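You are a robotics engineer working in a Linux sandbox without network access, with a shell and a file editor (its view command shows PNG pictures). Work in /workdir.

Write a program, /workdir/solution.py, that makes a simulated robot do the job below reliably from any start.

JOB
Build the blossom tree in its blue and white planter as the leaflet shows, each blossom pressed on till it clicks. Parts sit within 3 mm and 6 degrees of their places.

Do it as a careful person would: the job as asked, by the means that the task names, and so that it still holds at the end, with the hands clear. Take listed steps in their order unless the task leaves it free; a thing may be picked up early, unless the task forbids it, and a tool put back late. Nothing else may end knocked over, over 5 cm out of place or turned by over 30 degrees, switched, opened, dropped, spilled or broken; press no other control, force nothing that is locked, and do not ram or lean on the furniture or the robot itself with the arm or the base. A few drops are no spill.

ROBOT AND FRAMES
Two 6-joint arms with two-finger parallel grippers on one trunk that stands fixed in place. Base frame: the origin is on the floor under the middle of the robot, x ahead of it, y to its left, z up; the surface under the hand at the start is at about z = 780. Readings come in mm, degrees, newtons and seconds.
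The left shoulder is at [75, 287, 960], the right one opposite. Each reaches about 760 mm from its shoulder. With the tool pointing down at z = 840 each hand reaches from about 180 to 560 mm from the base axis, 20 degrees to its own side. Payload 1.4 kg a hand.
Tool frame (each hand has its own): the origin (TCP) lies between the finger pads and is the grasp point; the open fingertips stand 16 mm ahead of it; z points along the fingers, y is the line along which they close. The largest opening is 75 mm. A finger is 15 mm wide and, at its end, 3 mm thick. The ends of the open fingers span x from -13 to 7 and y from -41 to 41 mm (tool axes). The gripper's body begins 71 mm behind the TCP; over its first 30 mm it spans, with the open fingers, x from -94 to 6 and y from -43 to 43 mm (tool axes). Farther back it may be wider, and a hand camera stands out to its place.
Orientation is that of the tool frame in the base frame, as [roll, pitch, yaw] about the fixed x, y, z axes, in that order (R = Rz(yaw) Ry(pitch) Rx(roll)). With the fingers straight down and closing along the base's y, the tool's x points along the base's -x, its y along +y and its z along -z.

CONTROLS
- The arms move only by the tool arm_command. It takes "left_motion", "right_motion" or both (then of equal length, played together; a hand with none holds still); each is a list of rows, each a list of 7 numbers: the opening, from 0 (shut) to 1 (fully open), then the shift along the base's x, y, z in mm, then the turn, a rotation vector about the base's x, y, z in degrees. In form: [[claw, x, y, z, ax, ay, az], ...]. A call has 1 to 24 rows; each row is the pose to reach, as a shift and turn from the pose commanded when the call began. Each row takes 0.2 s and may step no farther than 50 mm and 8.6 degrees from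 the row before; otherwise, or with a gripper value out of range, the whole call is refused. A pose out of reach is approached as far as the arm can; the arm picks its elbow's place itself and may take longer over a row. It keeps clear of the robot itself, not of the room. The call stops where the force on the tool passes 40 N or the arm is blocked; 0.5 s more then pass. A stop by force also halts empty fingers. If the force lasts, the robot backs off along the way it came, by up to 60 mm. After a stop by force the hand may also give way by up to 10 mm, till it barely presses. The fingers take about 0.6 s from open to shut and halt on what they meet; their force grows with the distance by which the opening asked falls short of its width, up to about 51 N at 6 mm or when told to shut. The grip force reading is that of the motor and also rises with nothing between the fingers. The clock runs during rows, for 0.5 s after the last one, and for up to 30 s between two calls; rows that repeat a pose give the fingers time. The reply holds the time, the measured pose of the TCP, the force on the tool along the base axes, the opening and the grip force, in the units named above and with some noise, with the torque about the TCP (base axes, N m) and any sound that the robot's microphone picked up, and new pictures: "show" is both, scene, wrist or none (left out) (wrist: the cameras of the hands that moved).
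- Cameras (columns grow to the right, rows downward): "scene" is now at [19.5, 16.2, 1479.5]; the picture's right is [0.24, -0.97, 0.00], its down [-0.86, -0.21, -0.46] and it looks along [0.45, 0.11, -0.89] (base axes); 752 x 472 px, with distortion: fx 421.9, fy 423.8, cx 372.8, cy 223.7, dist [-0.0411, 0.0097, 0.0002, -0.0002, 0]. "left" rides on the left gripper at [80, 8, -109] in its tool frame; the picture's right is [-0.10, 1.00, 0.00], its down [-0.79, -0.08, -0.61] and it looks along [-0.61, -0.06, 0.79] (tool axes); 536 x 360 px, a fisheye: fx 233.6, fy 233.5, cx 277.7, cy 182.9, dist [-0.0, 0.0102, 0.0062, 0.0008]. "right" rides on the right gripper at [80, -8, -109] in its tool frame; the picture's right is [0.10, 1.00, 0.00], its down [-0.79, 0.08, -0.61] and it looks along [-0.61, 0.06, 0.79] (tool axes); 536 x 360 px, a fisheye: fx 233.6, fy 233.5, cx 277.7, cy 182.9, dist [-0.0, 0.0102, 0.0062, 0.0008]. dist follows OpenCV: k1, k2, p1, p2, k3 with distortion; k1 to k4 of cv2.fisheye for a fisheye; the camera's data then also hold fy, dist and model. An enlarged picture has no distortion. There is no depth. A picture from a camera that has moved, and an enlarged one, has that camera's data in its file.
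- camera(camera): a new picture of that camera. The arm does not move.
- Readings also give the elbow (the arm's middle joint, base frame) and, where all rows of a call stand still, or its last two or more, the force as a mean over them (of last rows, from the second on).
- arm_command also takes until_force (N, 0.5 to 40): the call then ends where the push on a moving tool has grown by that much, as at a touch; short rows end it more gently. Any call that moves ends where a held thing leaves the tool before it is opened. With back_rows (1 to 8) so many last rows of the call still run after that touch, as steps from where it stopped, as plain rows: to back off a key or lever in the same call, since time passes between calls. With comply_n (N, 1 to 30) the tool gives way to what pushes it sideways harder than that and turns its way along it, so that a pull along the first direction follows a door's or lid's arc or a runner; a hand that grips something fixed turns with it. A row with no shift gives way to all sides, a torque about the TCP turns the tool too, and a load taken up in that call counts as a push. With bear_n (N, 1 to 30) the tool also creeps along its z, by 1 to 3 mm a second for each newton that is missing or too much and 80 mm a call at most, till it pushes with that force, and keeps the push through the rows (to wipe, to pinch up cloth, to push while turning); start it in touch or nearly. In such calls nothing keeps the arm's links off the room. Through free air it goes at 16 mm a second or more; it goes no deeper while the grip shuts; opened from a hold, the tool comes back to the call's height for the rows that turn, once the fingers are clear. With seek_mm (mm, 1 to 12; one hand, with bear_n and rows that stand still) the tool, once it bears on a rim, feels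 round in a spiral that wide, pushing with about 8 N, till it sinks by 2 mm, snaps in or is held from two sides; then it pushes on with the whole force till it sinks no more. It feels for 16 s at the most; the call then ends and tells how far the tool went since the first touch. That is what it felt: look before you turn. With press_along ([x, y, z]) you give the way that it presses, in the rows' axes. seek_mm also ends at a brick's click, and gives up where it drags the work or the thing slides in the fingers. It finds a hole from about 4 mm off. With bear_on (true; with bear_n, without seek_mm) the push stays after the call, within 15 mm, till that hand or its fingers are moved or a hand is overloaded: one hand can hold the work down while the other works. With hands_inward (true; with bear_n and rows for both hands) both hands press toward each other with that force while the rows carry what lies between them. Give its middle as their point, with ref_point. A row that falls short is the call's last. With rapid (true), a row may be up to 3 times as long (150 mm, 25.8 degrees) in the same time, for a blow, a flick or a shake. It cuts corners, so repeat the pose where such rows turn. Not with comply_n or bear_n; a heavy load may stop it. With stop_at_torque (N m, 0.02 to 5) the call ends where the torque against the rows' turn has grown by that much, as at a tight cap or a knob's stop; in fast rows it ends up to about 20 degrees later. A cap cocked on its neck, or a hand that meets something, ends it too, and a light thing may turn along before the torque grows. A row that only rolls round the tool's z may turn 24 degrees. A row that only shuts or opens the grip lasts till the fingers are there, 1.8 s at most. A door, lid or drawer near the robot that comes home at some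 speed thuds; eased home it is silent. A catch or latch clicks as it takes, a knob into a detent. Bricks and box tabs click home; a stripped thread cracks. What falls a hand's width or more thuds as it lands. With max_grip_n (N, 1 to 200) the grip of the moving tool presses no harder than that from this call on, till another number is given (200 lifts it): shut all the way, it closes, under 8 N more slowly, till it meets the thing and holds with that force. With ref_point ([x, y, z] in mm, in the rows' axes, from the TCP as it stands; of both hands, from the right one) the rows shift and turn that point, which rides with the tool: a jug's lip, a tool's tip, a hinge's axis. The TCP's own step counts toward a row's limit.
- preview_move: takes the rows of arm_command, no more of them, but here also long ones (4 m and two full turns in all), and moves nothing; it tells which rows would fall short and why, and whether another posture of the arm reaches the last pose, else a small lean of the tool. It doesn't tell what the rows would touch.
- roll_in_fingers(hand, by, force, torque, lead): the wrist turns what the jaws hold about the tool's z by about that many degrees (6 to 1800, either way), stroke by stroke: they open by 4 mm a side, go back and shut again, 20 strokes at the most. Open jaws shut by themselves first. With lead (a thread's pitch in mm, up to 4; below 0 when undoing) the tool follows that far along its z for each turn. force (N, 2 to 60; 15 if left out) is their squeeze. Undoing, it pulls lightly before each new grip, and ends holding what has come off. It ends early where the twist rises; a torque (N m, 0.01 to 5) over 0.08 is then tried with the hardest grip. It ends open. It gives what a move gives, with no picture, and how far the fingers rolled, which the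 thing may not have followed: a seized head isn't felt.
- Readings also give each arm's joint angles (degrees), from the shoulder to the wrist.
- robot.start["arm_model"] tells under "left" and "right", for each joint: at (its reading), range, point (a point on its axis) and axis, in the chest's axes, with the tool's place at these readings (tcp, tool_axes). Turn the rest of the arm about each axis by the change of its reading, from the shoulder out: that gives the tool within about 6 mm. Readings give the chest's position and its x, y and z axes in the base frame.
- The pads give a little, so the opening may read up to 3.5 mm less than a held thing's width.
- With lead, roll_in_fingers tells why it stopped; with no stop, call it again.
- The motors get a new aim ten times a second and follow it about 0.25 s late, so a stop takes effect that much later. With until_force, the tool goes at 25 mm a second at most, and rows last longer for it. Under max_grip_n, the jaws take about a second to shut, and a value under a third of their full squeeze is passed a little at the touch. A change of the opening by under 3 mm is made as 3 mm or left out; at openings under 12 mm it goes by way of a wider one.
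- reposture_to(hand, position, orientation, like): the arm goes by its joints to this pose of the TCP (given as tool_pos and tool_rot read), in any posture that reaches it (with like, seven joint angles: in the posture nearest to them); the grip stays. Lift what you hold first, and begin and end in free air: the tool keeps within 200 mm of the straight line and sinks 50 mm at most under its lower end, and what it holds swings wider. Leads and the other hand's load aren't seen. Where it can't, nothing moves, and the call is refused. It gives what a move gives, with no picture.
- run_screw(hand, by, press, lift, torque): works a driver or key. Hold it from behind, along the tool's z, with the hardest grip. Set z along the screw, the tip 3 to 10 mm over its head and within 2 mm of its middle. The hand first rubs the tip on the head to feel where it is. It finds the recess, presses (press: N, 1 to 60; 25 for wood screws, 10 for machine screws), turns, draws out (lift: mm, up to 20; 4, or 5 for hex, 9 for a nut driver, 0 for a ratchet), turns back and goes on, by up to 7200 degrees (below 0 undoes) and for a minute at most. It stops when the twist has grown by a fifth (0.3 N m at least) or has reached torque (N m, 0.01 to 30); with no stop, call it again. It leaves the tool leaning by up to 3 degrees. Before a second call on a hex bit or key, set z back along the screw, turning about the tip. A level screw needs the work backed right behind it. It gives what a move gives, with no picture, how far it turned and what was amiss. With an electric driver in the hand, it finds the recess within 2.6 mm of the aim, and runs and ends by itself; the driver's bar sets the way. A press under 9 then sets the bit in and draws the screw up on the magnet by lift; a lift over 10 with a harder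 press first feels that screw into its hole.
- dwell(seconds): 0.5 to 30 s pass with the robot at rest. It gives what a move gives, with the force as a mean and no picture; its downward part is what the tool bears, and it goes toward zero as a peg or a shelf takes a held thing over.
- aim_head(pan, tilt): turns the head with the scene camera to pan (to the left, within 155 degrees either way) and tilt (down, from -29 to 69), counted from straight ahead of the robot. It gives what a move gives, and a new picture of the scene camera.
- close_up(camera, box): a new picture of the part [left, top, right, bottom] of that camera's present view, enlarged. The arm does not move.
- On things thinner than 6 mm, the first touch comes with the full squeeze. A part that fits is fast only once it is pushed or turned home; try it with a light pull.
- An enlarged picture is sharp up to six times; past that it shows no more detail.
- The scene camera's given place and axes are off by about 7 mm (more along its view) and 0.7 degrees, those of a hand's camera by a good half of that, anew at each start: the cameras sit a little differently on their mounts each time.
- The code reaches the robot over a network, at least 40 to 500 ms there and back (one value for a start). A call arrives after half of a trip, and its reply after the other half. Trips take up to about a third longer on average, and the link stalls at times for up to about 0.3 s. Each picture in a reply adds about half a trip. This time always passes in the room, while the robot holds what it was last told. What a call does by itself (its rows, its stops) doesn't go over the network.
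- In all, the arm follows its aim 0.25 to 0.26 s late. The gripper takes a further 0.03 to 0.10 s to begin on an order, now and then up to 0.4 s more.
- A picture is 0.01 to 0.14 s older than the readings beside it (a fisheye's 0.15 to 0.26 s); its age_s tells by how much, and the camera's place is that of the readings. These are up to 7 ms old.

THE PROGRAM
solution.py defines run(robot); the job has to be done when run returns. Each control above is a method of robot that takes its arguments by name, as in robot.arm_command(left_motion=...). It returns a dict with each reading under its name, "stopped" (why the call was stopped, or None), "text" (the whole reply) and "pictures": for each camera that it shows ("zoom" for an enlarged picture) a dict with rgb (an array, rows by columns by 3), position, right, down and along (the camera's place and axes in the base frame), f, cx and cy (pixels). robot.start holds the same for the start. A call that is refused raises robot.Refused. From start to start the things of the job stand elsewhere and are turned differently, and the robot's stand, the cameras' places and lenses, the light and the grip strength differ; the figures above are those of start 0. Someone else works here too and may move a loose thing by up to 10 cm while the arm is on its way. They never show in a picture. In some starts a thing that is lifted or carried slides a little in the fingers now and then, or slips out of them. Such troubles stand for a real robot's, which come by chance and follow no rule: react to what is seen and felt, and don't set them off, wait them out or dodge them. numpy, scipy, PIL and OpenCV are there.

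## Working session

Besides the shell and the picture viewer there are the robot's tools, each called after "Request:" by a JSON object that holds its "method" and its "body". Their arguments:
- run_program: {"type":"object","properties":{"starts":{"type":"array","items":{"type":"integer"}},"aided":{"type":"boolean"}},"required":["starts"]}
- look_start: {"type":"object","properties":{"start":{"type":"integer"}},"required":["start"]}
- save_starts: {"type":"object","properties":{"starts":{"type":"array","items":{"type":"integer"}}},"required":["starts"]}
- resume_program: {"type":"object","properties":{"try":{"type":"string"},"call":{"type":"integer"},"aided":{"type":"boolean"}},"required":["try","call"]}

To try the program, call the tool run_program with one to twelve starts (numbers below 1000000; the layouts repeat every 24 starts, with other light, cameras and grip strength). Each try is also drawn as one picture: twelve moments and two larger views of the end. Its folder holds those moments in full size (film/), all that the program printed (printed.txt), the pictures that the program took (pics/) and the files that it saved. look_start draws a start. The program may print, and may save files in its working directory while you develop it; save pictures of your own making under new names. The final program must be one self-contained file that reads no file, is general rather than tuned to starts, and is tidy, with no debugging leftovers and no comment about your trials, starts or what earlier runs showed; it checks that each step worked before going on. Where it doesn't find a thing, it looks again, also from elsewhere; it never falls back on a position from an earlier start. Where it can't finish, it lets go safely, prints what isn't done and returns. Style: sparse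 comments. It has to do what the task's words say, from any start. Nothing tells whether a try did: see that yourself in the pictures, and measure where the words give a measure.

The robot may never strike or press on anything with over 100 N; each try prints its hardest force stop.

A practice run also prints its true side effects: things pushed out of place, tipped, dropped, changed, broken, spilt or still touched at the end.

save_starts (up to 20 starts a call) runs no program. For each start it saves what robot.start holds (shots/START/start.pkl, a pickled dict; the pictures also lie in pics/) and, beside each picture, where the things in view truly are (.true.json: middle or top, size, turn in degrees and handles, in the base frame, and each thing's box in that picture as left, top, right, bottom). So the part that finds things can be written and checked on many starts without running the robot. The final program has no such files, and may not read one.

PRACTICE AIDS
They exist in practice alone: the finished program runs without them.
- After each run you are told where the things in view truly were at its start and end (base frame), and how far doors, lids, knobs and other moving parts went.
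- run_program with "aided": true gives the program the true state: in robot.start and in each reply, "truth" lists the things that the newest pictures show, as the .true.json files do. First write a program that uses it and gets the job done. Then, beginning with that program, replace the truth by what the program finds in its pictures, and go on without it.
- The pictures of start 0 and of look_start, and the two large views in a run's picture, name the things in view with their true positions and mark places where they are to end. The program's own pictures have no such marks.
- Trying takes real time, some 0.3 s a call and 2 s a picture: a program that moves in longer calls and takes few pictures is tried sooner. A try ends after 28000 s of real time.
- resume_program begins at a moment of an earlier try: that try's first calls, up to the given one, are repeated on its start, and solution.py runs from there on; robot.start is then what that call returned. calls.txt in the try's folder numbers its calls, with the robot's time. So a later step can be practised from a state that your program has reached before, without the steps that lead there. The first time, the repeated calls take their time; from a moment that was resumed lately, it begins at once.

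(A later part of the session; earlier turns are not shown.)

Request:
{"method": "run_program", "body": {"starts": [10,12,14,21,8,4], "aided": true}}

```text
start 10: the program ran to its end; ended at 1168 s after 611 calls; force stops 0; side effects: none; picture: runs/034_start10/film.png
truly, at the start (base frame, mm): planter middle [445.0, 62.0, 806.0], turned 94.0 degrees; moss plate middle [325.0, 113.0, 801.0], turned 88.0 degrees; tree trunk middle [477.0, 347.0, 878.0], turned -91.0 degrees; lucky envelope middle [475.0, 236.0, 846.0], turned -91.0 degrees; long branch middle [369.0, 404.0, 837.0], turned -91.0 degrees; short branch middle [362.0, 279.0, 831.0], turned -91.0 degrees; blossom middle [465.0, -59.0, 790.0], turned -164.0 degrees; blossom middle [385.0, -243.0, 798.0], turned 65.0 degrees; blossom middle [403.0, -98.0, 790.0], turned 101.0 degrees; blossom middle [258.0, -181.0, 790.0], turned -40.0 degrees; blossom middle [469.0, -117.0, 790.0], turned -178.0 degrees; blossom middle [473.0, -256.0, 798.0], turned 138.0 degrees; blossom tree leaflet middle [399.0, -515.0, 913.0], turned -86.0 degrees; thank-you card middle [310.0, 650.0, 780.0], turned -90.0 degrees; ink pad middle [430.0, 610.0, 788.0], turned -90.0 degrees; branch rack middle [422.0, 337.0, 804.0], turned -91.0 degrees
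truly, at the end (base frame, mm): planter middle [445.0, 62.0, 806.0], turned 94.0 degrees; moss plate middle [445.0, 62.0, 847.0], turned 95.0 degrees; tree trunk middle [446.0, 46.0, 894.0], turned 97.0 degrees; lucky envelope middle [469.0, 107.0, 846.0], turned -86.0 degrees; long branch middle [466.0, -43.0, 909.0], turned 97.0 degrees; short branch middle [452.0, 126.0, 930.0], turned 97.0 degrees; blossom middle [478.0, -35.0, 947.0], turned 168.0 degrees; blossom middle [444.0, 65.0, 984.0], turned 96.0 degrees; blossom middle [473.0, 115.0, 961.0], turned 165.0 degrees; blossom middle [463.0, -82.0, 933.0], turned -47.0 degrees; blossom middle [432.0, 151.0, 961.0], turned -48.0 degrees; blossom middle [449.0, 19.0, 966.0], turned -120.0 degrees; blossom tree leaflet middle [399.0, -515.0, 913.0], turned -86.0 degrees; branch rack middle [422.0, 337.0, 804.0], turned -91.0 degrees; ink pad middle [430.0, 610.0, 788.0], turned -90.0 degrees; blossom board middle [395.0, -205.0, 786.0], turned -90.0 degrees
The blossom tree is built.

start 12: the program ran to its end; ended at 1197 s after 514 calls; force stops 0; side effects: none; picture: runs/034_start12/film.png
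truly, at the start (base frame, mm): planter middle [399.0, -81.0, 806.0], turned 96.0 degrees; moss plate middle [263.0, -50.0, 801.0], turned -90.0 degrees; tree trunk middle [440.0, 311.0, 878.0], turned -75.0 degrees; lucky envelope middle [468.0, 204.0, 846.0], turned -75.0 degrees; long branch middle [321.0, 337.0, 837.0], turned -75.0 degrees; short branch middle [347.0, 215.0, 831.0], turned -75.0 degrees; blossom middle [324.0, -308.0, 798.0], turned 116.0 degrees; blossom middle [472.0, -197.0, 790.0], turned 77.0 degrees; blossom middle [395.0, 62.0, 790.0], turned -117.0 degrees; blossom middle [428.0, -291.0, 798.0], turned 118.0 degrees; blossom middle [226.0, -314.0, 790.0], turned 63.0 degrees; blossom middle [205.0, -220.0, 790.0], turned -86.0 degrees; blossom board middle [345.0, -255.0, 786.0], turned -90.0 degrees; branch rack middle [389.0, 287.0, 804.0], turned -75.0 degrees; parcel middle [545.0, -210.0, 815.0], turned -90.0 degrees; bead pouch middle [545.0, -330.0, 787.0], turned -90.0 degrees
truly, at the end (base frame, mm): planter middle [399.0, -81.0, 806.0], turned 96.0 degrees; moss plate middle [398.0, -81.0, 847.0], turned 96.0 degrees; tree trunk middle [400.0, -97.0, 894.0], turned 97.0 degrees; lucky envelope middle [422.0, -37.0, 846.0], turned -83.0 degrees; long branch middle [420.0, -187.0, 909.0], turned 97.0 degrees; short branch middle [406.0, -17.0, 930.0], turned 97.0 degrees; blossom middle [324.0, -308.0, 798.0], turned 116.0 degrees; blossom middle [427.0, -28.0, 961.0], turned 98.0 degrees; blossom middle [432.0, -178.0, 947.0], turned -121.0 degrees; blossom middle [428.0, -291.0, 798.0], turned 118.0 degrees; blossom middle [226.0, -314.0, 790.0], turned 63.0 degrees; blossom middle [205.0, -220.0, 790.0], turned -86.0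 degrees; branch rack middle [389.0, 287.0, 804.0], turned -75.0 degrees; ink pad middle [380.0, 560.0, 788.0], turned -90.0 degrees; charm mould middle [560.0, 340.0, 793.0], turned 90.0 degrees; leather tag middle [550.0, 480.0, 781.0], turned 90.0 degrees
Not done: blossom on the long branch, blossom on the short branch, blossom on the trunk, blossom on the trunk

start 14: the program ran to its end; ended at 1279 s after 554 calls; force stops 0; side effects: none; picture: runs/034_start14/film.png
truly, at the start (base frame, mm): planter middle [418.0, 101.0, 806.0], turned -89.0 degrees; moss plate middle [274.0, 146.0, 801.0], turned 5.0 degrees; tree trunk middle [402.0, 479.0, 878.0], turned -101.0 degrees; lucky envelope middle [381.0, 370.0, 846.0], turned -101.0 degrees; long branch middle [306.0, 554.0, 837.0], turned -101.0 degrees; short branch middle [277.0, 432.0, 831.0], turned -101.0 degrees; blossom middle [270.0, -168.0, 798.0], turned 49.0 degrees; blossom middle [471.0, -100.0, 790.0], turned -78.0 degrees; blossom middle [369.0, -19.0, 790.0], turned 135.0 degrees; blossom middle [336.0, -180.0, 798.0], turned -124.0 degrees; blossom middle [330.0, 260.0, 790.0], turned 20.0 degrees; blossom middle [299.0, 16.0, 790.0], turned -51.0 degrees; blossom board middle [337.0, -149.0, 786.0], turned -92.0 degrees; parcel middle [545.0, 210.0, 805.0], turned -90.0 degrees; parcel middle [545.0, 70.0, 810.0], turned -90.0 degrees; parcel middle [545.0, -60.0, 815.0], turned -90.0 degrees
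truly, at the end (base frame, mm): planter middle [418.0, 101.0, 806.0], turned -89.0 degrees; moss plate middle [418.0, 102.0, 847.0], turned -88.0 degrees; tree trunk middle [418.0, 118.0, 894.0], turned -87.0 degrees; lucky envelope middle [393.0, 59.0, 846.0], turned -89.0 degrees; long branch middle [404.0, 208.0, 909.0], turned -87.0 degrees; short branch middle [407.0, 38.0, 930.0], turned -87.0 degrees; blossom middle [410.0, 247.0, 933.0], turned -161.0 degrees; blossom middle [417.0, 145.0, 966.0], turned -15.0 degrees; blossom middle [424.0, 12.0, 961.0], turned -89.0 degrees; blossom middle [419.0, 99.0, 984.0], turned -88.0 degrees; blossom middle [387.0, 51.0, 961.0], turned -16.0 degrees; blossom middle [391.0, 201.0, 947.0], turned -16.0 degrees; blossom tree leaflet middle [346.0, -447.0, 913.0], turned -91.0 degrees; branch rack middle [346.0, 479.0, 804.0], turned -101.0 degrees; bead pouch middle [545.0, -370.0, 787.0], turned -90.0 degrees; charm mould middle [560.0, 415.0, 793.0], turned 90.0 degrees
The blossom tree is built.

start 21: the program ran to its end; ended at 1181 s after 565 calls; force stops 0; side effects: none; picture: runs/034_start21/film.png
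truly, at the start (base frame, mm): planter middle [509.0, -3.0, 806.0], turned -90.0 degrees; moss plate middle [392.0, -49.0, 801.0], turned -90.0 degrees; tree trunk middle [493.0, 255.0, 878.0], turned -96.0 degrees; lucky envelope middle [482.0, 144.0, 846.0], turned -96.0 degrees; long branch middle [391.0, 321.0, 837.0], turned -96.0 degrees; short branch middle [372.0, 197.0, 831.0], turned -96.0 degrees; blossom middle [512.0, -119.0, 790.0], turned 156.0 degrees; blossom middle [304.0, -236.0, 790.0], turned 49.0 degrees; blossom middle [366.0, -305.0, 798.0], turned -74.0 degrees; blossom middle [439.0, -153.0, 790.0], turned -27.0 degrees; blossom middle [556.0, -205.0, 790.0], turned 31.0 degrees; blossom middle [543.0, -321.0, 792.0], turned 111.0 degrees; blossom tree leaflet middle [420.0, -566.0, 913.0], turned -92.0 degrees; branch rack middle [437.0, 249.0, 804.0], turned -96.0 degrees; blossom board middle [445.0, -255.0, 786.0], turned -90.0 degrees; parcel middle [645.0, 60.0, 805.0], turned -90.0 degrees
truly, at the end (base frame, mm): planter middle [509.0, -3.0, 806.0], turned -90.0 degrees; moss plate middle [508.0, -4.0, 847.0], turned -90.0 degrees; tree trunk middle [509.0, 12.0, 894.0], turned -90.0 degrees; lucky envelope middle [482.0, -45.0, 846.0], turned -90.0 degrees; long branch middle [499.0, 103.0, 909.0], turned -90.0 degrees; short branch middle [494.0, -67.0, 930.0], turned -90.0 degrees; blossom middle [486.0, 96.0, 947.0], turned 127.0 degrees; blossom middle [506.0, 142.0, 933.0], turned 54.0 degrees; blossom middle [510.0, -93.0, 961.0], turned -15.0 degrees; blossom middle [474.0, -53.0, 961.0], turned -23.0 degrees; blossom middle [509.0, 39.0, 966.0], turned 53.0 degrees; blossom middle [509.0, -7.0, 984.0], turned -162.0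 degrees; blossom tree leaflet middle [420.0, -566.0, 913.0], turned -92.0 degrees; branch rack middle [437.0, 249.0, 804.0], turned -96.0 degrees; ink pad middle [480.0, 560.0, 788.0], turned -90.0 degrees; blossom board middle [443.0, -253.0, 786.0], turned -90.0 degrees
The blossom tree is built.

start 8: the program ran to its end; ended at 1052 s after 557 calls; force stops 0; side effects: none; picture: runs/034_start8/film.png
truly, at the start (base frame, mm): planter middle [455.0, -21.0, 806.0], turned -100.0 degrees; moss plate middle [317.0, -61.0, 801.0], turned -96.0 degrees; tree trunk middle [475.0, 308.0, 878.0], turned -99.0 degrees; lucky envelope middle [458.0, 198.0, 846.0], turned -99.0 degrees; long branch middle [377.0, 379.0, 837.0], turned -99.0 degrees; short branch middle [352.0, 257.0, 831.0], turned -99.0 degrees; blossom middle [272.0, 120.0, 790.0], turned -106.0 degrees; blossom middle [268.0, -243.0, 790.0], turned -174.0 degrees; blossom middle [274.0, -188.0, 790.0], turned 160.0 degrees; blossom middle [490.0, -152.0, 790.0], turned 71.0 degrees; blossom middle [289.0, -293.0, 791.0], turned 148.0 degrees; blossom middle [415.0, -255.0, 798.0], turned 29.0 degrees; branch rack middle [419.0, 306.0, 804.0], turned -99.0 degrees; blossom board middle [395.0, -255.0, 786.0], turned -90.0 degrees; parcel middle [595.0, 60.0, 805.0], turned -90.0 degrees; parcel middle [595.0, -80.0, 810.0], turned -90.0 degrees
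truly, at the end (base frame, mm): planter middle [455.0, -21.0, 806.0], turned -100.0 degrees; moss plate middle [454.0, -21.0, 847.0], turned -100.0 degrees; tree trunk middle [457.0, -6.0, 894.0], turned -101.0 degrees; lucky envelope middle [421.0, -58.0, 846.0], turned -100.0 degrees; long branch middle [465.0, 86.0, 909.0], turned -101.0 degrees; short branch middle [428.0, -80.0, 930.0], turned -101.0 degrees; blossom middle [479.0, 122.0, 933.0], turned -26.0 degrees; blossom middle [439.0, -110.0, 961.0], turned 116.0 degrees; blossom middle [450.0, 81.0, 947.0], turned -172.0 degrees; blossom middle [462.0, 21.0, 966.0], turned 43.0 degrees; blossom middle [454.0, -24.0, 984.0], turned -28.0 degrees; blossom middle [411.0, -64.0, 961.0], turned 40.0 degrees; blossom tree leaflet middle [369.0, -545.0, 913.0], turned -90.0 degrees; branch rack middle [419.0, 306.0, 804.0], turned -99.0 degrees; ink pad middle [430.0, 560.0, 788.0], turned -90.0 degrees; blossom board middle [395.0, -255.0, 786.0], turned -90.0 degrees
The blossom tree is built.

start 4: the program ran to its end; ended at 829 s after 299 calls; force stops 0; side effects: none; picture: runs/034_start4/film.png
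truly, at the start (base frame, mm): planter middle [410.0, -30.0, 806.0], turned -101.0 degrees; moss plate middle [284.0, -44.0, 801.0], turned -92.0 degrees; tree trunk middle [412.0, 249.0, 878.0], turned -85.0 degrees; lucky envelope middle [421.0, 139.0, 846.0], turned -85.0 degrees; long branch middle [299.0, 295.0, 837.0], turned -85.0 degrees; short branch middle [304.0, 170.0, 831.0], turned -85.0 degrees; blossom middle [307.0, 63.0, 790.0], turned -4.0 degrees; blossom middle [328.0, -170.0, 790.0], turned -108.0 degrees; blossom middle [438.0, -313.0, 798.0], turned 57.0 degrees; blossom middle [218.0, -314.0, 790.0], turned 104.0 degrees; blossom middle [276.0, -277.0, 798.0], turned -178.0 degrees; blossom middle [393.0, -161.0, 790.0], turned 138.0 degrees; blossom board middle [362.0, -268.0, 786.0], turned -89.0 degrees; branch rack middle [358.0, 234.0, 804.0], turned -85.0 degrees; parcel middle [545.0, -210.0, 815.0], turned -90.0 degrees; parcel middle [545.0, -80.0, 810.0], turned -90.0 degrees
truly, at the end (base frame, mm): planter middle [410.0, -30.0, 806.0], turned -101.0 degrees; moss plate middle [410.0, -30.0, 847.0], turned -101.0 degrees; tree trunk middle [413.0, -15.0, 894.0], turned -101.0 degrees; lucky envelope middle [278.0, -94.0, 782.0], turned 83.0 degrees; long branch middle [299.0, 295.0, 837.0], turned -85.0 degrees; short branch middle [304.0, 170.0, 831.0], turned -85.0 degrees; blossom middle [307.0, 63.0, 790.0], turned -4.0 degrees; blossom middle [328.0, -170.0, 790.0], turned -108.0 degrees; blossom middle [438.0, -313.0, 798.0], turned 57.0 degrees; blossom middle [218.0, -314.0, 790.0], turned 104.0 degrees; blossom middle [276.0, -277.0, 798.0], turned -178.0 degrees; blossom middle [307.0, -6.0, 790.0], turned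 144.0 degrees; blossom tree leaflet middle [335.0, -578.0, 913.0], turned -95.0 degrees; blossom board middle [362.0, -268.0, 786.0], turned -89.0 degrees; ink pad middle [380.0, 560.0, 788.0], turned -90.0 degrees; branch rack middle [358.0, 234.0, 804.0], turned -85.0 degrees
Not done: envelope, long branch, short branch, blossom on the long branch, blossom on the short branch, blossom on the long branch, blossom on the short branch, blossom on the trunk, blossom on the trunk
```

```bash
cd /workdir/dev; cat lg.sh rg.sh; W=130 ./lg.sh 034_start4 'PLAN|TROUB|ASIDE|DISLODGE|FOUND|STOP|CAMERA|REVIEW' | head -90
```

```text
#!/bin/bash
# lg.sh RUNDIRGLOB [pattern]: condensed dev log
for d in /workdir/runs/$1*; do echo "== $d"; grep -vE '\] look|CHECKPOINT' $d/dev.txt | grep -E "${2:-.}" | sed -e 's/  */ /g' -e 's/\[ /[/g' -e 's/ \]/]/g' | cut -c1-${W:-150}; cat $d/printed.txt | tail -12; done
#!/bin/bash
# rg.sh RUN:START from to [regex]
r=${1%:*}; s=${1#*:}; awk -v a=$2 -v b=$3 '/^\[/{n=substr($1,2)+0} n>=a&&n<=b' /workdir/runs/$(printf %03d $r)_start$s/dev.txt | grep -E "${4:-.}" | sed -e 's/  */ /g' -e 's/\[ /[/g' | cut -c1-${W:-140} | head -${N:-50}
== /workdir/runs/034_start4
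[3] CAMERA 1.78 [0.21 -3.29 -0.27]
[6] CAMERA 1.79 [1.13 -0.58 6.32]
[7] FOUND leaflet leafl(-6,-3,-0|-1,0/0)
[8] FOUND planter plant(-6,0,0|-0,0/0)
[9] FOUND moss plate moss (-6,3,-1|0,0/0)
[10] FOUND trunk trunk(-7,3,1|-0,0/0)
[12] FOUND blossom bloss(-6,3,3|0,0/0)
[13] FOUND blossom bloss(-3,3,-3|0,0/0)
[14] FOUND blossom bloss(-5,2,-1|-1,0/0)
[15] FOUND blossom bloss(-5,2,-1|-0,0/0)
[16] FOUND blossom bloss(-3,0,-3|-1,0/0)
[17] FOUND blossom bloss(-4,2,-2|-1,0/0)
[17] PLAN moss plate right 0.1 26 [18.2 7.43 28.95] [-0.3 0.17 -0.94] goal
[21] TROUBLE the moss plate is not where it was expected
[27] FOUND moss plate moss (-7,6,-0|-0,1/0)
[27] PLAN moss plate right 0.3 26 [18.6 8.38 28.95] [-0.33 0.09 -0.94] goal
[61] ASIDE [389.66 -161.73 787.01] ('right', np.float64(2.1))
[77] PLAN trunk left 0.4 10.0 [19.85 -2.69 124.65] [0.28 0.32 -0.9] goal
[127] PLAN envelope left 12.6 28 [0. -5.62 56.31] [0. 0.42 -0.91] STOP
[149] TROUBLE the left arm cannot reach that far
[151] PLAN envelope left 12.8 27.3 [0.64 -0.44 60.71] [-0.02 0.34 -0.94] STOP
[160] PLAN envelope right 4.6 5 [16.95 -0. 54.9] [-0.77 0. -0.64] goal
[172] TROUBLE the right hand missed the envelope
[176] PLAN envelope right 5.8 5 [16.95 -0. 54.9] [-0.77 0. -0.64] goal
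[185] TROUBLE the right hand missed the envelope
[189] PLAN envelope right 13.1 28 [0. -4.96 56.77] [0. 0.34 -0.94] STOP
[197] TROUBLE the right hand missed the envelope
[201] PLAN envelope right 6.7 5 [16.49 -0. 55.66] [-0.71 0. -0.71] goal
[210] TROUBLE the right hand missed the envelope
[214] PLAN envelope left 13.4 5 [-4.96 0. 55.77] [0.34 -0. -0.94] STOP
[225] TROUBLE the left hand missed the envelope
[229] PLAN envelope right 13.7 5 [3.53 -0. 56.52] [-0.17 0. -0.98] STOP
[240] TROUBLE the right hand missed the envelope
[244] PLAN envelope left 13.9 28 [0. -4.96 56.77] [0. 0.34 -0.94] STOP
[254] TROUBLE the left hand missed the envelope
[258] PLAN envelope right 14.4 28 [0. 0.41 58.21] [0. 0.17 -0.98] STOP
[264] TROUBLE the envelope is not where it was expected
[271] FOUND envelope envel(-6,3,-1|1,90/90)
[271] TROUBLE there is no way to grip the envelope
[274] FOUND envelope envel(-6,3,-1|-179,90/90)
[274] DISLODGE envelope [314.04 -55.44 780.99] right 4.8 28.0 [0.36 -0.13 -0.92]
[293] FOUND envelope envel(-6,1,-4|-179,90/90)
[293] TROUBLE there is no way to grip the envelope
[295] FOUND envelope envel(-5,1,-3|-179,91/90)
[295] TROUBLE there is no way to grip the envelope
[297] FOUND envelope envel(-5,1,-2|1,90/90)
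[297] TROUBLE there is no way to grip the envelope
[299] FOUND envelope envel(-5,1,-2|1,90/90)
[299] TROUBLE there is no way to grip the envelope
Not done: envelope, long branch, short branch, blossom on the long branch, blossom on the short branch, blossom on the long branch, blossom on the short branch, blossom on the trunk, blossom on the trunk
```

```bash
cd /workdir/dev; W=130 ./lg.sh 034_start12 'PLAN|TROUB|ASIDE|DISLODGE|FOUND|STOP|CAMERA|REVIEW|PINCH' | head -110
```

```text
== /workdir/runs/034_start12
[3] CAMERA 1.66 [2.2 5.62 10.23]
[6] CAMERA 1.81 [3.59 -0.34 5.6]
[7] FOUND leaflet leafl(0,10,-0|-1,0/0)
[8] FOUND planter plant(11,1,-0|-1,0/0)
[9] FOUND moss plate moss (11,6,-1|0,0/0)
[10] FOUND trunk trunk(11,5,5|-1,0/0)
[12] FOUND blossom bloss(10,5,-1|-0,0/0)
[13] FOUND blossom bloss(12,4,-1|0,0/0)
[14] FOUND blossom bloss(10,6,2|-0,0/0)
[15] FOUND blossom bloss(15,2,-4|-0,0/0)
[16] FOUND blossom bloss(14,5,-1|-0,0/0)
[17] FOUND blossom bloss(13,3,-2|-0,0/0)
[17] PLAN moss plate right 0.6 26 [17.58 12.18 28.95] [-0.24 -0.24 -0.94] goal
[26] TROUBLE the right hand missed the moss plate
[30] PLAN moss plate right 1.1 26 [13.39 7.99 30.] [0. 0. -1.] goal
[52] TROUBLE the planter is not where it was expected
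[64] REVIEW planter []
[64] PLAN moss plate right 1.7 29.6 [14.99 9.28 30.39] [-0.02 0.01 -1.] goal
[90] ASIDE [477.55 -197.17 789.88] ('right', np.float64(2.6))
[111] PLAN trunk left 2.6 13.2 [24.55 -1.39 100.52] [-0.6 0.17 -0.79] goal
[164] PLAN envelope left 4.5 5 [-16.95 0. 54.9] [0.77 -0. -0.64] goal
[206] PLAN long branch left 3.6 10.4 [-22.88 -25.4 53.29] [-0.25 0.43 -0.87] STOP
[253] PLAN long branch right 1.0 10.4 [-22.49 -16.49 54.27] [-0.24 -0.24 -0.94] goal
[322] PLAN short branch left 3.3 10.4 [10.87 -32.92 41.09] [-0.48 0.13 -0.87] goal
[368] PLAN blossom right 0.6 31 [-5.03 1.64 23.05] [0.36 -0.12 -0.92] goal
[412] PLAN blossom right 0.0 31 [-5.03 -1.64 23.05] [0.36 0.12 -0.92] goal
[449] PINCH left 3.0 39 [-0.85 -0.49 -0.21] [-0.5 0.87 0.]
[467] PLAN blossom right 0.7 31 [-3.11 4.28 23.05] [0.22 -0.31 -0.92] goal
[471] TROUBLE the right arm stopped: out of reach
[473] PLAN blossom right 1.9 31 [-3.11 4.28 23.05] [0.22 -0.31 -0.92] goal
[475] TROUBLE the right arm stopped: out of reach
[477] PLAN blossom right 2.4 31 [-1.9 0.62 24.5] [0. 0. -1.] goal
[478] TROUBLE the right arm stopped: out of reach
[480] PLAN blossom right 2.8 31 [-3. -0.98 24.16] [0.12 0.04 -0.99] goal
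[481] TROUBLE the right arm stopped: out of reach
[483] PLAN blossom right 3.3 31 [-1.86 2.55 24.16] [0.08 -0.11 -0.99] goal
[483] TROUBLE there is no free way for the right arm
[484] PLAN blossom right 4.3 31 [0. 0.81 24.68] [0. 0.13 -0.99] STOP
[485] TROUBLE the right arm stopped: out of reach
[487] PLAN blossom right 4.6 32 [-1.93 5.93 22.29] [0.15 -0.48 -0.87] goal
[487] TROUBLE there is no free way for the right arm
[489] PLAN blossom right 3.8 31 [-1.9 0.62 24.5] [0. 0. -1.] goal
[490] TROUBLE the right arm stopped: out of reach
[492] PLAN blossom right 4.2 31 [-3. -0.98 24.16] [0.12 0.04 -0.99] goal
[493] TROUBLE the right arm stopped: out of reach
[495] PLAN blossom right 4.0 31 [1.52 -0.49 24.58] [-0.36 0.12 -0.92] STOP
[495] TROUBLE there is no free way for the right arm
[496] PLAN blossom right 4.1 31 [0.38 -0.12 24.71] [-0.25 0.08 -0.97] STOP
[496] TROUBLE there is no free way for the right arm
[498] PLAN blossom right 4.5 31 [0.94 -1.29 24.58] [-0.22 0.31 -0.92] STOP
[499] TROUBLE the right arm stopped: out of reach
[501] PLAN blossom left 4.7 31 [1.52 -0.49 24.58] [-0.36 0.12 -0.92] STOP
[502] TROUBLE the right arm stopped: out of reach
[504] PLAN blossom left 5.5 31 [1.52 -0.49 24.58] [-0.36 0.12 -0.92] STOP
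[505] TROUBLE the right arm stopped: out of reach
[507] PLAN blossom left 5.5 31 [1.52 -0.49 24.58] [-0.36 0.12 -0.92] STOP
[508] TROUBLE the right arm stopped: out of reach
[510] PLAN blossom left 4.7 31 [1.52 -0.49 24.58] [-0.36 0.12 -0.92] STOP
[511] TROUBLE the right arm stopped: out of reach
Not done: blossom on the long branch, blossom on the short branch, blossom on the trunk, blossom on the trunk
```

```bash
cd /workdir/dev; cat src/f_rig.py src/d_arm.py
```

```text
# ---------------------------------------------------------------- hands, cameras and plain moves

OPEN = 75.0
POOR = 0.4
LEADS = np.array([[-0.5, 0.26, -0.43, -0.72, -0.74, -0.67], [0.5, 0.23, 0.75, 0.57, 0.74, 0.62]])
LEADS_BY_LEVER = np.array([[0, -4.4, -2.5, -4.2, 0, 0], [0, 2.2, 0, 4.7, 0, 0]])
RUN_UP = vec(0.7, 1.4, 1.5, 1.8, 1.8, 1.5)
STIFFNESS = vec(80, 80, 80, 10, 10, 10)
SHOULDER, PITCH = np.eye(6)[[1, 3]]
PARK = vec(-20, -20, 100, 50, 90, 0)


class Trouble(Exception):
    """A step did not work."""


def paced(start, end, rows):
    """Evenly eased steps from start (left out) to end."""
    part = (1 - np.cos(np.pi * np.arange(1, rows + 1) / rows)) / 2
    return start + part[:, None] * (end - start)


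class Camera(Body):
    """A camera on its mount; lens is its whole picture, for aiming enlargements."""

    def __init__(self, name, picture, parent, mount_as_read):
        super().__init__(inv(mount_as_read) @ camera_pose(picture), parent, name=name)
        self.nominal, self.mount_as_read = self.local, mount_as_read
        self.lens = self.view(picture)

    def view(self, picture):
        return View(picture, self, self.mount_as_read @ self.nominal)


class Hand:
    def __init__(self, start, side, belief):
        self.side, self.belief, self.arm = side, belief, Arm(start, side)
        self.tool = belief.add(Tool(self.arm), [1.5] * 6 + [Tool.SLACK] * 6)
        self.fingers = [Body(parent=self.tool, shape=shape, name='finger') for shape in FINGERS]
        self.palm = Body(parent=self.tool, shape=PALM)
        self.limbs = [Body(shape=Shape(30.0, plain=limb((*a, 48), (*b, 48))))
                      for a, b in zip(self.arm.points[1:4], self.arm.points[2:5])]
        self.held = self.camera = None
        self.read(start)
        self.camera = Camera(side, start['pictures'][side], self.tool, self.arm.tool(self.q))
        belief.add(self.camera, [3, 3, 5, 0.3, 0.3, 0.3])
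        self.aim, self.opening, self.gape = self.q, min(self.width, OPEN), 0.0
        self.sense, self.learnt, self.trust = np.zeros(6), np.zeros((2, 6)), np.zeros((2, 6))

    def read(self, reply):
        """Takes in the readings; the finer tool position sharpens the rounded joint angles."""
        q = np.array(reply[self.side + '_joint angles'])[JOINTS]
        place = self.arm.tool(q)[:3, 3]
        rows = self.arm.twists(q, place)[:3]
        self.q = q + rows.T @ np.linalg.solve(rows @ rows.T + 1.5 * np.eye(3), reply[self.side + '_tool_pos'] - place)
        self.width = reply[self.side + '_gripper_width']
        self.force = np.array(reply[self.side + '_wrist_force'])
        self.belief.drive(self.tool, self.q)
        for finger, sign in zip(self.fingers, (1, -1)):
            finger.local = shift(0, sign * self.width / 2, 0)
        for body, link in zip(self.limbs, self.arm.links(self.q)[1:]):
            body.local = link
        if self.camera:
            self.camera.mount_as_read = self.arm.tool(self.q)

    @property
    def pose(self):
        return self.tool.pose

    @property
    def bodies(self):
        return self.fingers + [self.palm] + self.limbs

    def exact_posture(self, pose):
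        """The readings at which the tool truly has this pose."""
        return self.arm.solve(pose) - self.tool.offset

    def overbent(self, q):
        return np.nan_to_num(q[..., 3] - np.clip(q[..., 3], self.arm.low[3] + 3, self.arm.high[3] - 3))

    def posture(self, pose):
        """The exact posture or, where the wrist cannot bend so far, one that leans about the same point."""
        q = self.exact_posture(pose)
        for _ in range(4 * self.overbent(q).any()):
            axis = self.arm.links(np.nan_to_num(q))[..., 0, :3, :3] @ self.arm.axes[3]
            pose = frame(about(axis, -0.6 * self.overbent(q)) @ pose[..., :3, :3], pose[..., :3, 3])
            q = self.exact_posture(pose)
        return q

    def reached(self, q):
        return self.arm.tool(q + self.tool.offset)

    def levers(self, q, point):
        """Torque (N m) on each joint for a newton along each base axis at the point."""
        return np.degrees(self.arm.twists(q, point)[:3].T) / 1000

    def lead(self, q, sense):
        """How far the aim must lie ahead of each joint, for friction and weight, as it runs in the sense or rests."""
        lever = np.abs(self.levers(q, apply(self.arm.tool(q), (-30, 0, -100)))[:, 2])
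        back, forth = LEADS + LEADS_BY_LEVER * lever + self.learnt
        return (back + forth) / 2 + sense * (forth - back) / 2

    def learn(self, goal):
        """Corrects the leads by how far the joints ended from the goal of a steady run."""
        used = (self.sense > 0).astype(int), np.arange(6)
        self.learnt[used] -= 0.45 * np.clip(self.q - goal, -1.2, 1.2) / (1 + self.trust[used])
        self.trust[used] = np.minimum(self.trust[used] + 0.5, 1)

    def burden(self, goal, point):
        """The weight at the point that would keep the joints as far from the goal as they are."""
        give = np.degrees(self.levers(self.q, point)[:, 2] / STIFFNESS)
        return (goal - self.q) @ give / (give @ give)


class Rig:
    """The robot, the belief and the known things around."""

    def __init__(self, robot):
        self.robot, self.belief, self.things = robot, Belief(), []
        self.snapped, self.gaze = False, None
        start = robot.start
        self.hands = [Hand(start, side, self.belief) for side in ('left', 'right')]
        neck = camera_pose(start['pictures']['scene'])
        self.head = Camera('scene', start['pictures']['scene'], Body(neck), neck)
        self.belief.add(self.head, [6, 6, 8, 0.6, 0.6, 0.6])

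    @property
    def scene(self):
        return self.things + [body for hand in self.hands for body in hand.bodies]

    def other(self, hand):
        return self.hands[hand is self.hands[0]]

    def call(self, name, **arguments):
        try:
            reply = getattr(self.robot, name)(**arguments)
        except self.robot.Refused as refusal:
            raise Trouble(f'{name} was refused: {refusal}') from None
        self.snapped |= 'snap' in str(reply.get('heard'))
        if 'left_tool_pos' in reply:
            for hand in self.hands:
                hand.read(reply)
        return reply

    def aim_head(self, pan, tilt):
        picture = self.call('aim_head', pan=pan, tilt=tilt)['pictures']['scene']
        self.head.parent.local = self.head.mount_as_read = camera_pose(picture)
        self.belief.loosen(self.head, [0.5, 0.5, 0.5, 0.1, 0.1, 0.1])
        self.head.lens, self.gaze = self.head.view(picture), (pan, tilt)
        return self.head.lens

    def glance(self, camera):
        return camera.view(self.call('camera', camera=camera.name)['pictures'][camera.name])

    def zoom(self, camera, point, radius):
        """An enlarged picture of a ball around the point, or None where that is out of view."""
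        lens = camera.lens
        uv = lens.project(point)
        if not lens.inside(uv, 5):
            return None
        half = np.clip(lens.f[1] * np.arctan(radius / norm(point - lens.pose[:3, 3])), lens.size[1] / 12, 165)
        half = half * (np.ones(2) if lens.fisheye else lens.size / lens.size[1])
        uv = np.clip(uv, half, lens.size - half)
        reply = self.call('close_up', camera=camera.name, box=np.r_[uv - half, uv + half].round(1).tolist())
        return camera.view(reply['pictures']['zoom'])

    def look(self, cameras, point, radius, things):
        views = [view for view in (self.zoom(camera, point, radius) for camera in cameras) if view]
        return self.belief.fit(views, things, self.scene)

    def calibrate(self, hand):
        """Finds where the hand's camera sits on its mount, from how it sees the fingers."""
        view, saved, trials = self.zoom(hand.camera, hand.pose[:3, 3], 65), self.belief.save(), []
        for offset in itertools.product((-2, 2), (-3, 3), (-7, 0, 7)):
            hand.camera.local = hand.camera.nominal @ shift(*offset)
            support = self.belief.refine([(view, finger) for finger in hand.fingers], self.scene)
            trials.append((sum(support.values()), self.belief.save()))
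            self.belief.restore(saved)
        support, state = max(trials, key=lambda trial: trial[0])
        self.belief.restore(state if support > 2.5 * POOR else saved)
        say('CAMERA', round(support, 2), (inv(hand.camera.nominal) @ hand.camera.local)[:3, 3])

    def play(self, hand, aims, **options):
        """Sends the arm's aim through these postures, in steps that a row allows."""
        path = [hand.aim]
        for aim in np.clip(aims, hand.arm.low + 0.5, hand.arm.high - 0.5):
            probes = hand.arm.tool(np.linspace(path[-1], aim, 9))
            steps = 8 * gap(probes[1:], probes[:-1])
            count = int(max(norm(steps[:, :3]).max() / 44, norm(steps[:, 3:]).max() / 7.5)) + 1
            path.extend(np.linspace(path[-1], aim, count + 1)[1:])
        for first in range(1, len(path), 24):
            part = np.array(path[first:first + 24])
            rows = np.c_[np.full(len(part), hand.opening / OPEN), gap(hand.arm.tool(part), hand.arm.tool(hand.aim))]
            reply = self.call('arm_command', **{hand.side + '_motion': rows.round(4).tolist()}, **options)
            hand.aim = part[-1]
            if reply['stopped'] or 'out of reach' in reply['text']:
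                hand.aim, hand.sense = hand.q, np.zeros(6)
                raise Trouble(f'the {hand.side} arm stopped: {reply["stopped"] or "out of reach"}')

    def anchor(self, hand):
        """Sets the arm's aim anew, in free air."""
        pose = hand.arm.tool(hand.q)
        self.call('reposture_to', hand=hand.side, position=pose[:3, 3].tolist(), like=np.insert(hand.q, 2, 0).tolist(),
                  orientation=Rotation.from_matrix(pose[:3, :3]).as_euler('xyz', degrees=True).tolist())
        hand.aim, hand.sense = hand.arm.solve(pose), np.zeros(6)

    def follow(self, hand, path):
        """Moves through postures, each joint's aim leading it."""
        if not np.isfinite(path).all():
            raise Trouble(f'the {hand.side} arm cannot reach that far')
        kept = np.exp(-np.abs(path[-1] - hand.q).max() / 15)
        hand.learnt, hand.trust = hand.learnt * (0.25 + 0.75 * kept), hand.trust * kept
        senses, moving = [], np.abs(path - hand.q).max(0) > 0.05
        for step in np.diff(np.vstack([hand.q, path]), axis=0):
            hand.sense = np.where(np.abs(step) > 0.01, np.sign(step), hand.sense)
            senses.append(hand.sense * moving)
        aims = path + hand.lead(path[-1], np.array(senses))
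        self.play(hand, [*aims, aims[-1], aims[-1], path[-1] + hand.lead(path[-1], 0)])

    def swing(self, hand, *postures, pace=35):
        """Moves by the joints through the postures, at about pace mm a row."""
        path = [hand.q]
        for q in postures:
            step = gap(hand.arm.tool(q), hand.arm.tool(path[-1]))
            length = max(norm(step[:3]), 6 * norm(step[3:]), 5 * np.abs(q - path[-1]).max())
            path.extend(paced(path[-1], q, int(1.3 * length / pace) + 3))
        self.follow(hand, np.array(path[1:]))

    def slide(self, hand, pose, pace=12):
        """Moves the tool along a straight line."""
        start, step = hand.pose, gap(pose, hand.pose)
        steps = paced(0, step, int(1.3 * max(norm(step[:3]), 6 * norm(step[3:])) / pace) + 3)
        self.follow(hand, hand.posture(frame(turn(steps[:, 3:]) @ start[:3, :3], start[:3, 3] + steps[:, :3])))

    def approach(self, hand, pose, point, away):
        """Comes to the pose from about the point's shift away, so that every joint ends a steady run, as it can be repeated."""
        goal = hand.posture(pose)
        if not np.isfinite(goal).all():
            raise Trouble(f'the {hand.side} arm cannot reach that far')
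        runs = np.stack(np.meshgrid(*[[-1.7, -1, 1, 1.7]] * 6), -1).reshape(-1, 6) * RUN_UP
        shifts = runs @ hand.arm.twists(goal, point)[:3].T
        along = shifts @ unit(away)
        cost = 3 * norm(shifts - along[:, None] * unit(away)) + np.abs(along - norm(away)) + norm(runs)
        run = runs[np.argmin(cost + 30 * (runs[:, 1] > 0) + 30 * (hand.arm.room(goal + runs) < 1.5) + 2 * (runs * hand.sense > 0).sum(1))]
        back = paced(hand.q, goal + run, int(np.abs((goal + run - hand.q) / RUN_UP).max() / 1.5) + 3)
        self.follow(hand, np.vstack([back, back[-1:], np.linspace(goal + run, goal, 8)[1:]]))
        hand.learn(goal)

    def push(self, hand, point, force):
        """Pushes with the force at the point, from where the arm stands."""
        strained = np.degrees(hand.levers(hand.q, point) @ force / STIFFNESS)
        hand.sense, share = np.sign(strained), vec(0.4, 0.7, 1, 1, 1)[:, None]
        self.play(hand, hand.q + share * strained + hand.lead(hand.q, 0.7 * share * np.clip(strained, -1, 1)))

    def relax(self, hand):
        self.play(hand, [hand.q + hand.lead(hand.q, 0)] * 2)

    def jaws(self, hand, opening, **options):
        hand.opening = float(np.clip(opening, 0, OPEN))
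        self.play(hand, [hand.aim] * 3, **options)


# ---------------------------------------------------------------- arm geometry

JOINTS = [0, 1, 3, 4, 5, 6]


class Arm:
    """Kinematics of one arm. Postures and poses may come in stacks."""

    def __init__(self, start, side):
        model = start['arm_model'][side]
        chest = frame(np.array(start['chest axes'], float).T, start['chest position'])
        self.at = np.array(model['at'])[JOINTS]
        self.low, self.high = np.array(model['range'])[JOINTS].T
        self.points = apply(chest, np.array(model['point'])[JOINTS])
        self.axes = unit(np.array(model['axis'])[JOINTS] @ chest[:3, :3].T)
        self.home = frame(turn(turn_of(chest[:3, :3] @ np.array(model['tool_axes']).T)), apply(chest, model['tcp']))

    def links(self, q):
        """How each link has moved from the model's posture."""
        R = about(self.axes, q - self.at)
        T = frame(R, self.points - rotate(R, self.points))
        for i in range(1, 6):
            T[..., i, :, :] = T[..., i - 1, :, :] @ T[..., i, :, :]
        return T

    def tool(self, q):
        return self.links(q)[..., 5, :, :] @ self.home

    def pivots(self, q):
        T = self.links(q)
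        return rotate(T[..., :3, :3], self.points) + T[..., :3, 3]

    def twists(self, q, point):
        """Shift of the point (mm) and turn (radians) for a degree of each joint."""
        axes = np.radians(rotate(self.links(q)[:, :3, :3], self.axes))
        return np.vstack([np.cross(axes, point - self.pivots(q)).T, axes.T])

    def solve(self, pose):
        """The elbow-up posture for a tool pose; nan where it is too far."""
        p, a = self.points, self.axes
        side = a[1]
        wrist = p[5] + a[5] * dot(p[4] - p[5], a[5])
        motion = pose @ inv(self.home)
        target = rotate(motion[..., :3, :3], wrist) + motion[..., :3, 3] - p[0]
        swing = angle_about(a[0], wrist - p[0], target)
        back = about(a[0], -swing)
        R = back @ motion[..., :3, :3]
        pointing = R @ a[5]
        lean = np.degrees(np.arcsin(np.clip(pointing @ side, -1, 1)) - np.arcsin(a[5] @ side))
        lean = lean * np.sign(np.cross(a[4], a[5]) @ side)
        pitch = angle_about(side, about(a[4], lean) @ a[5], pointing)
        roll = angle_about(a[5], side, about(a[4], -lean) @ about(side, -pitch) @ R @ side)
        reach = rotate(back, target) + p[0] - about(side, pitch) @ (wrist - p[3]) - p[1]
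        upper, fore = p[2] - p[1], p[3] - p[2]
        cosine = (norm(reach) ** 2 - upper @ upper - fore @ fore) / (2 * norm(upper) * norm(fore))
        elbow = np.degrees(np.arccos(np.clip(cosine, -1, 1))) - angle_about(side, upper, fore)
        shoulder = angle_about(side, upper + about(side, elbow) @ fore, reach)
        q = wrap(self.at + np.stack([swing, shoulder, elbow, pitch - shoulder - elbow, lean, roll], -1))
        return np.where(np.abs(cosine)[..., None] < 1, q, np.nan)

    def room(self, q):
        """Degrees left to the nearest joint limit; the elbow counts as at its limit when nearly straight."""
        low = np.maximum(self.low, [-180, -180, 16, -180, 15, -180])
        high = np.minimum(self.high, [180, 180, 180, 180, 165, 180])
        return np.nan_to_num(np.minimum(q - low, high - q), nan=-99).min(-1)
```

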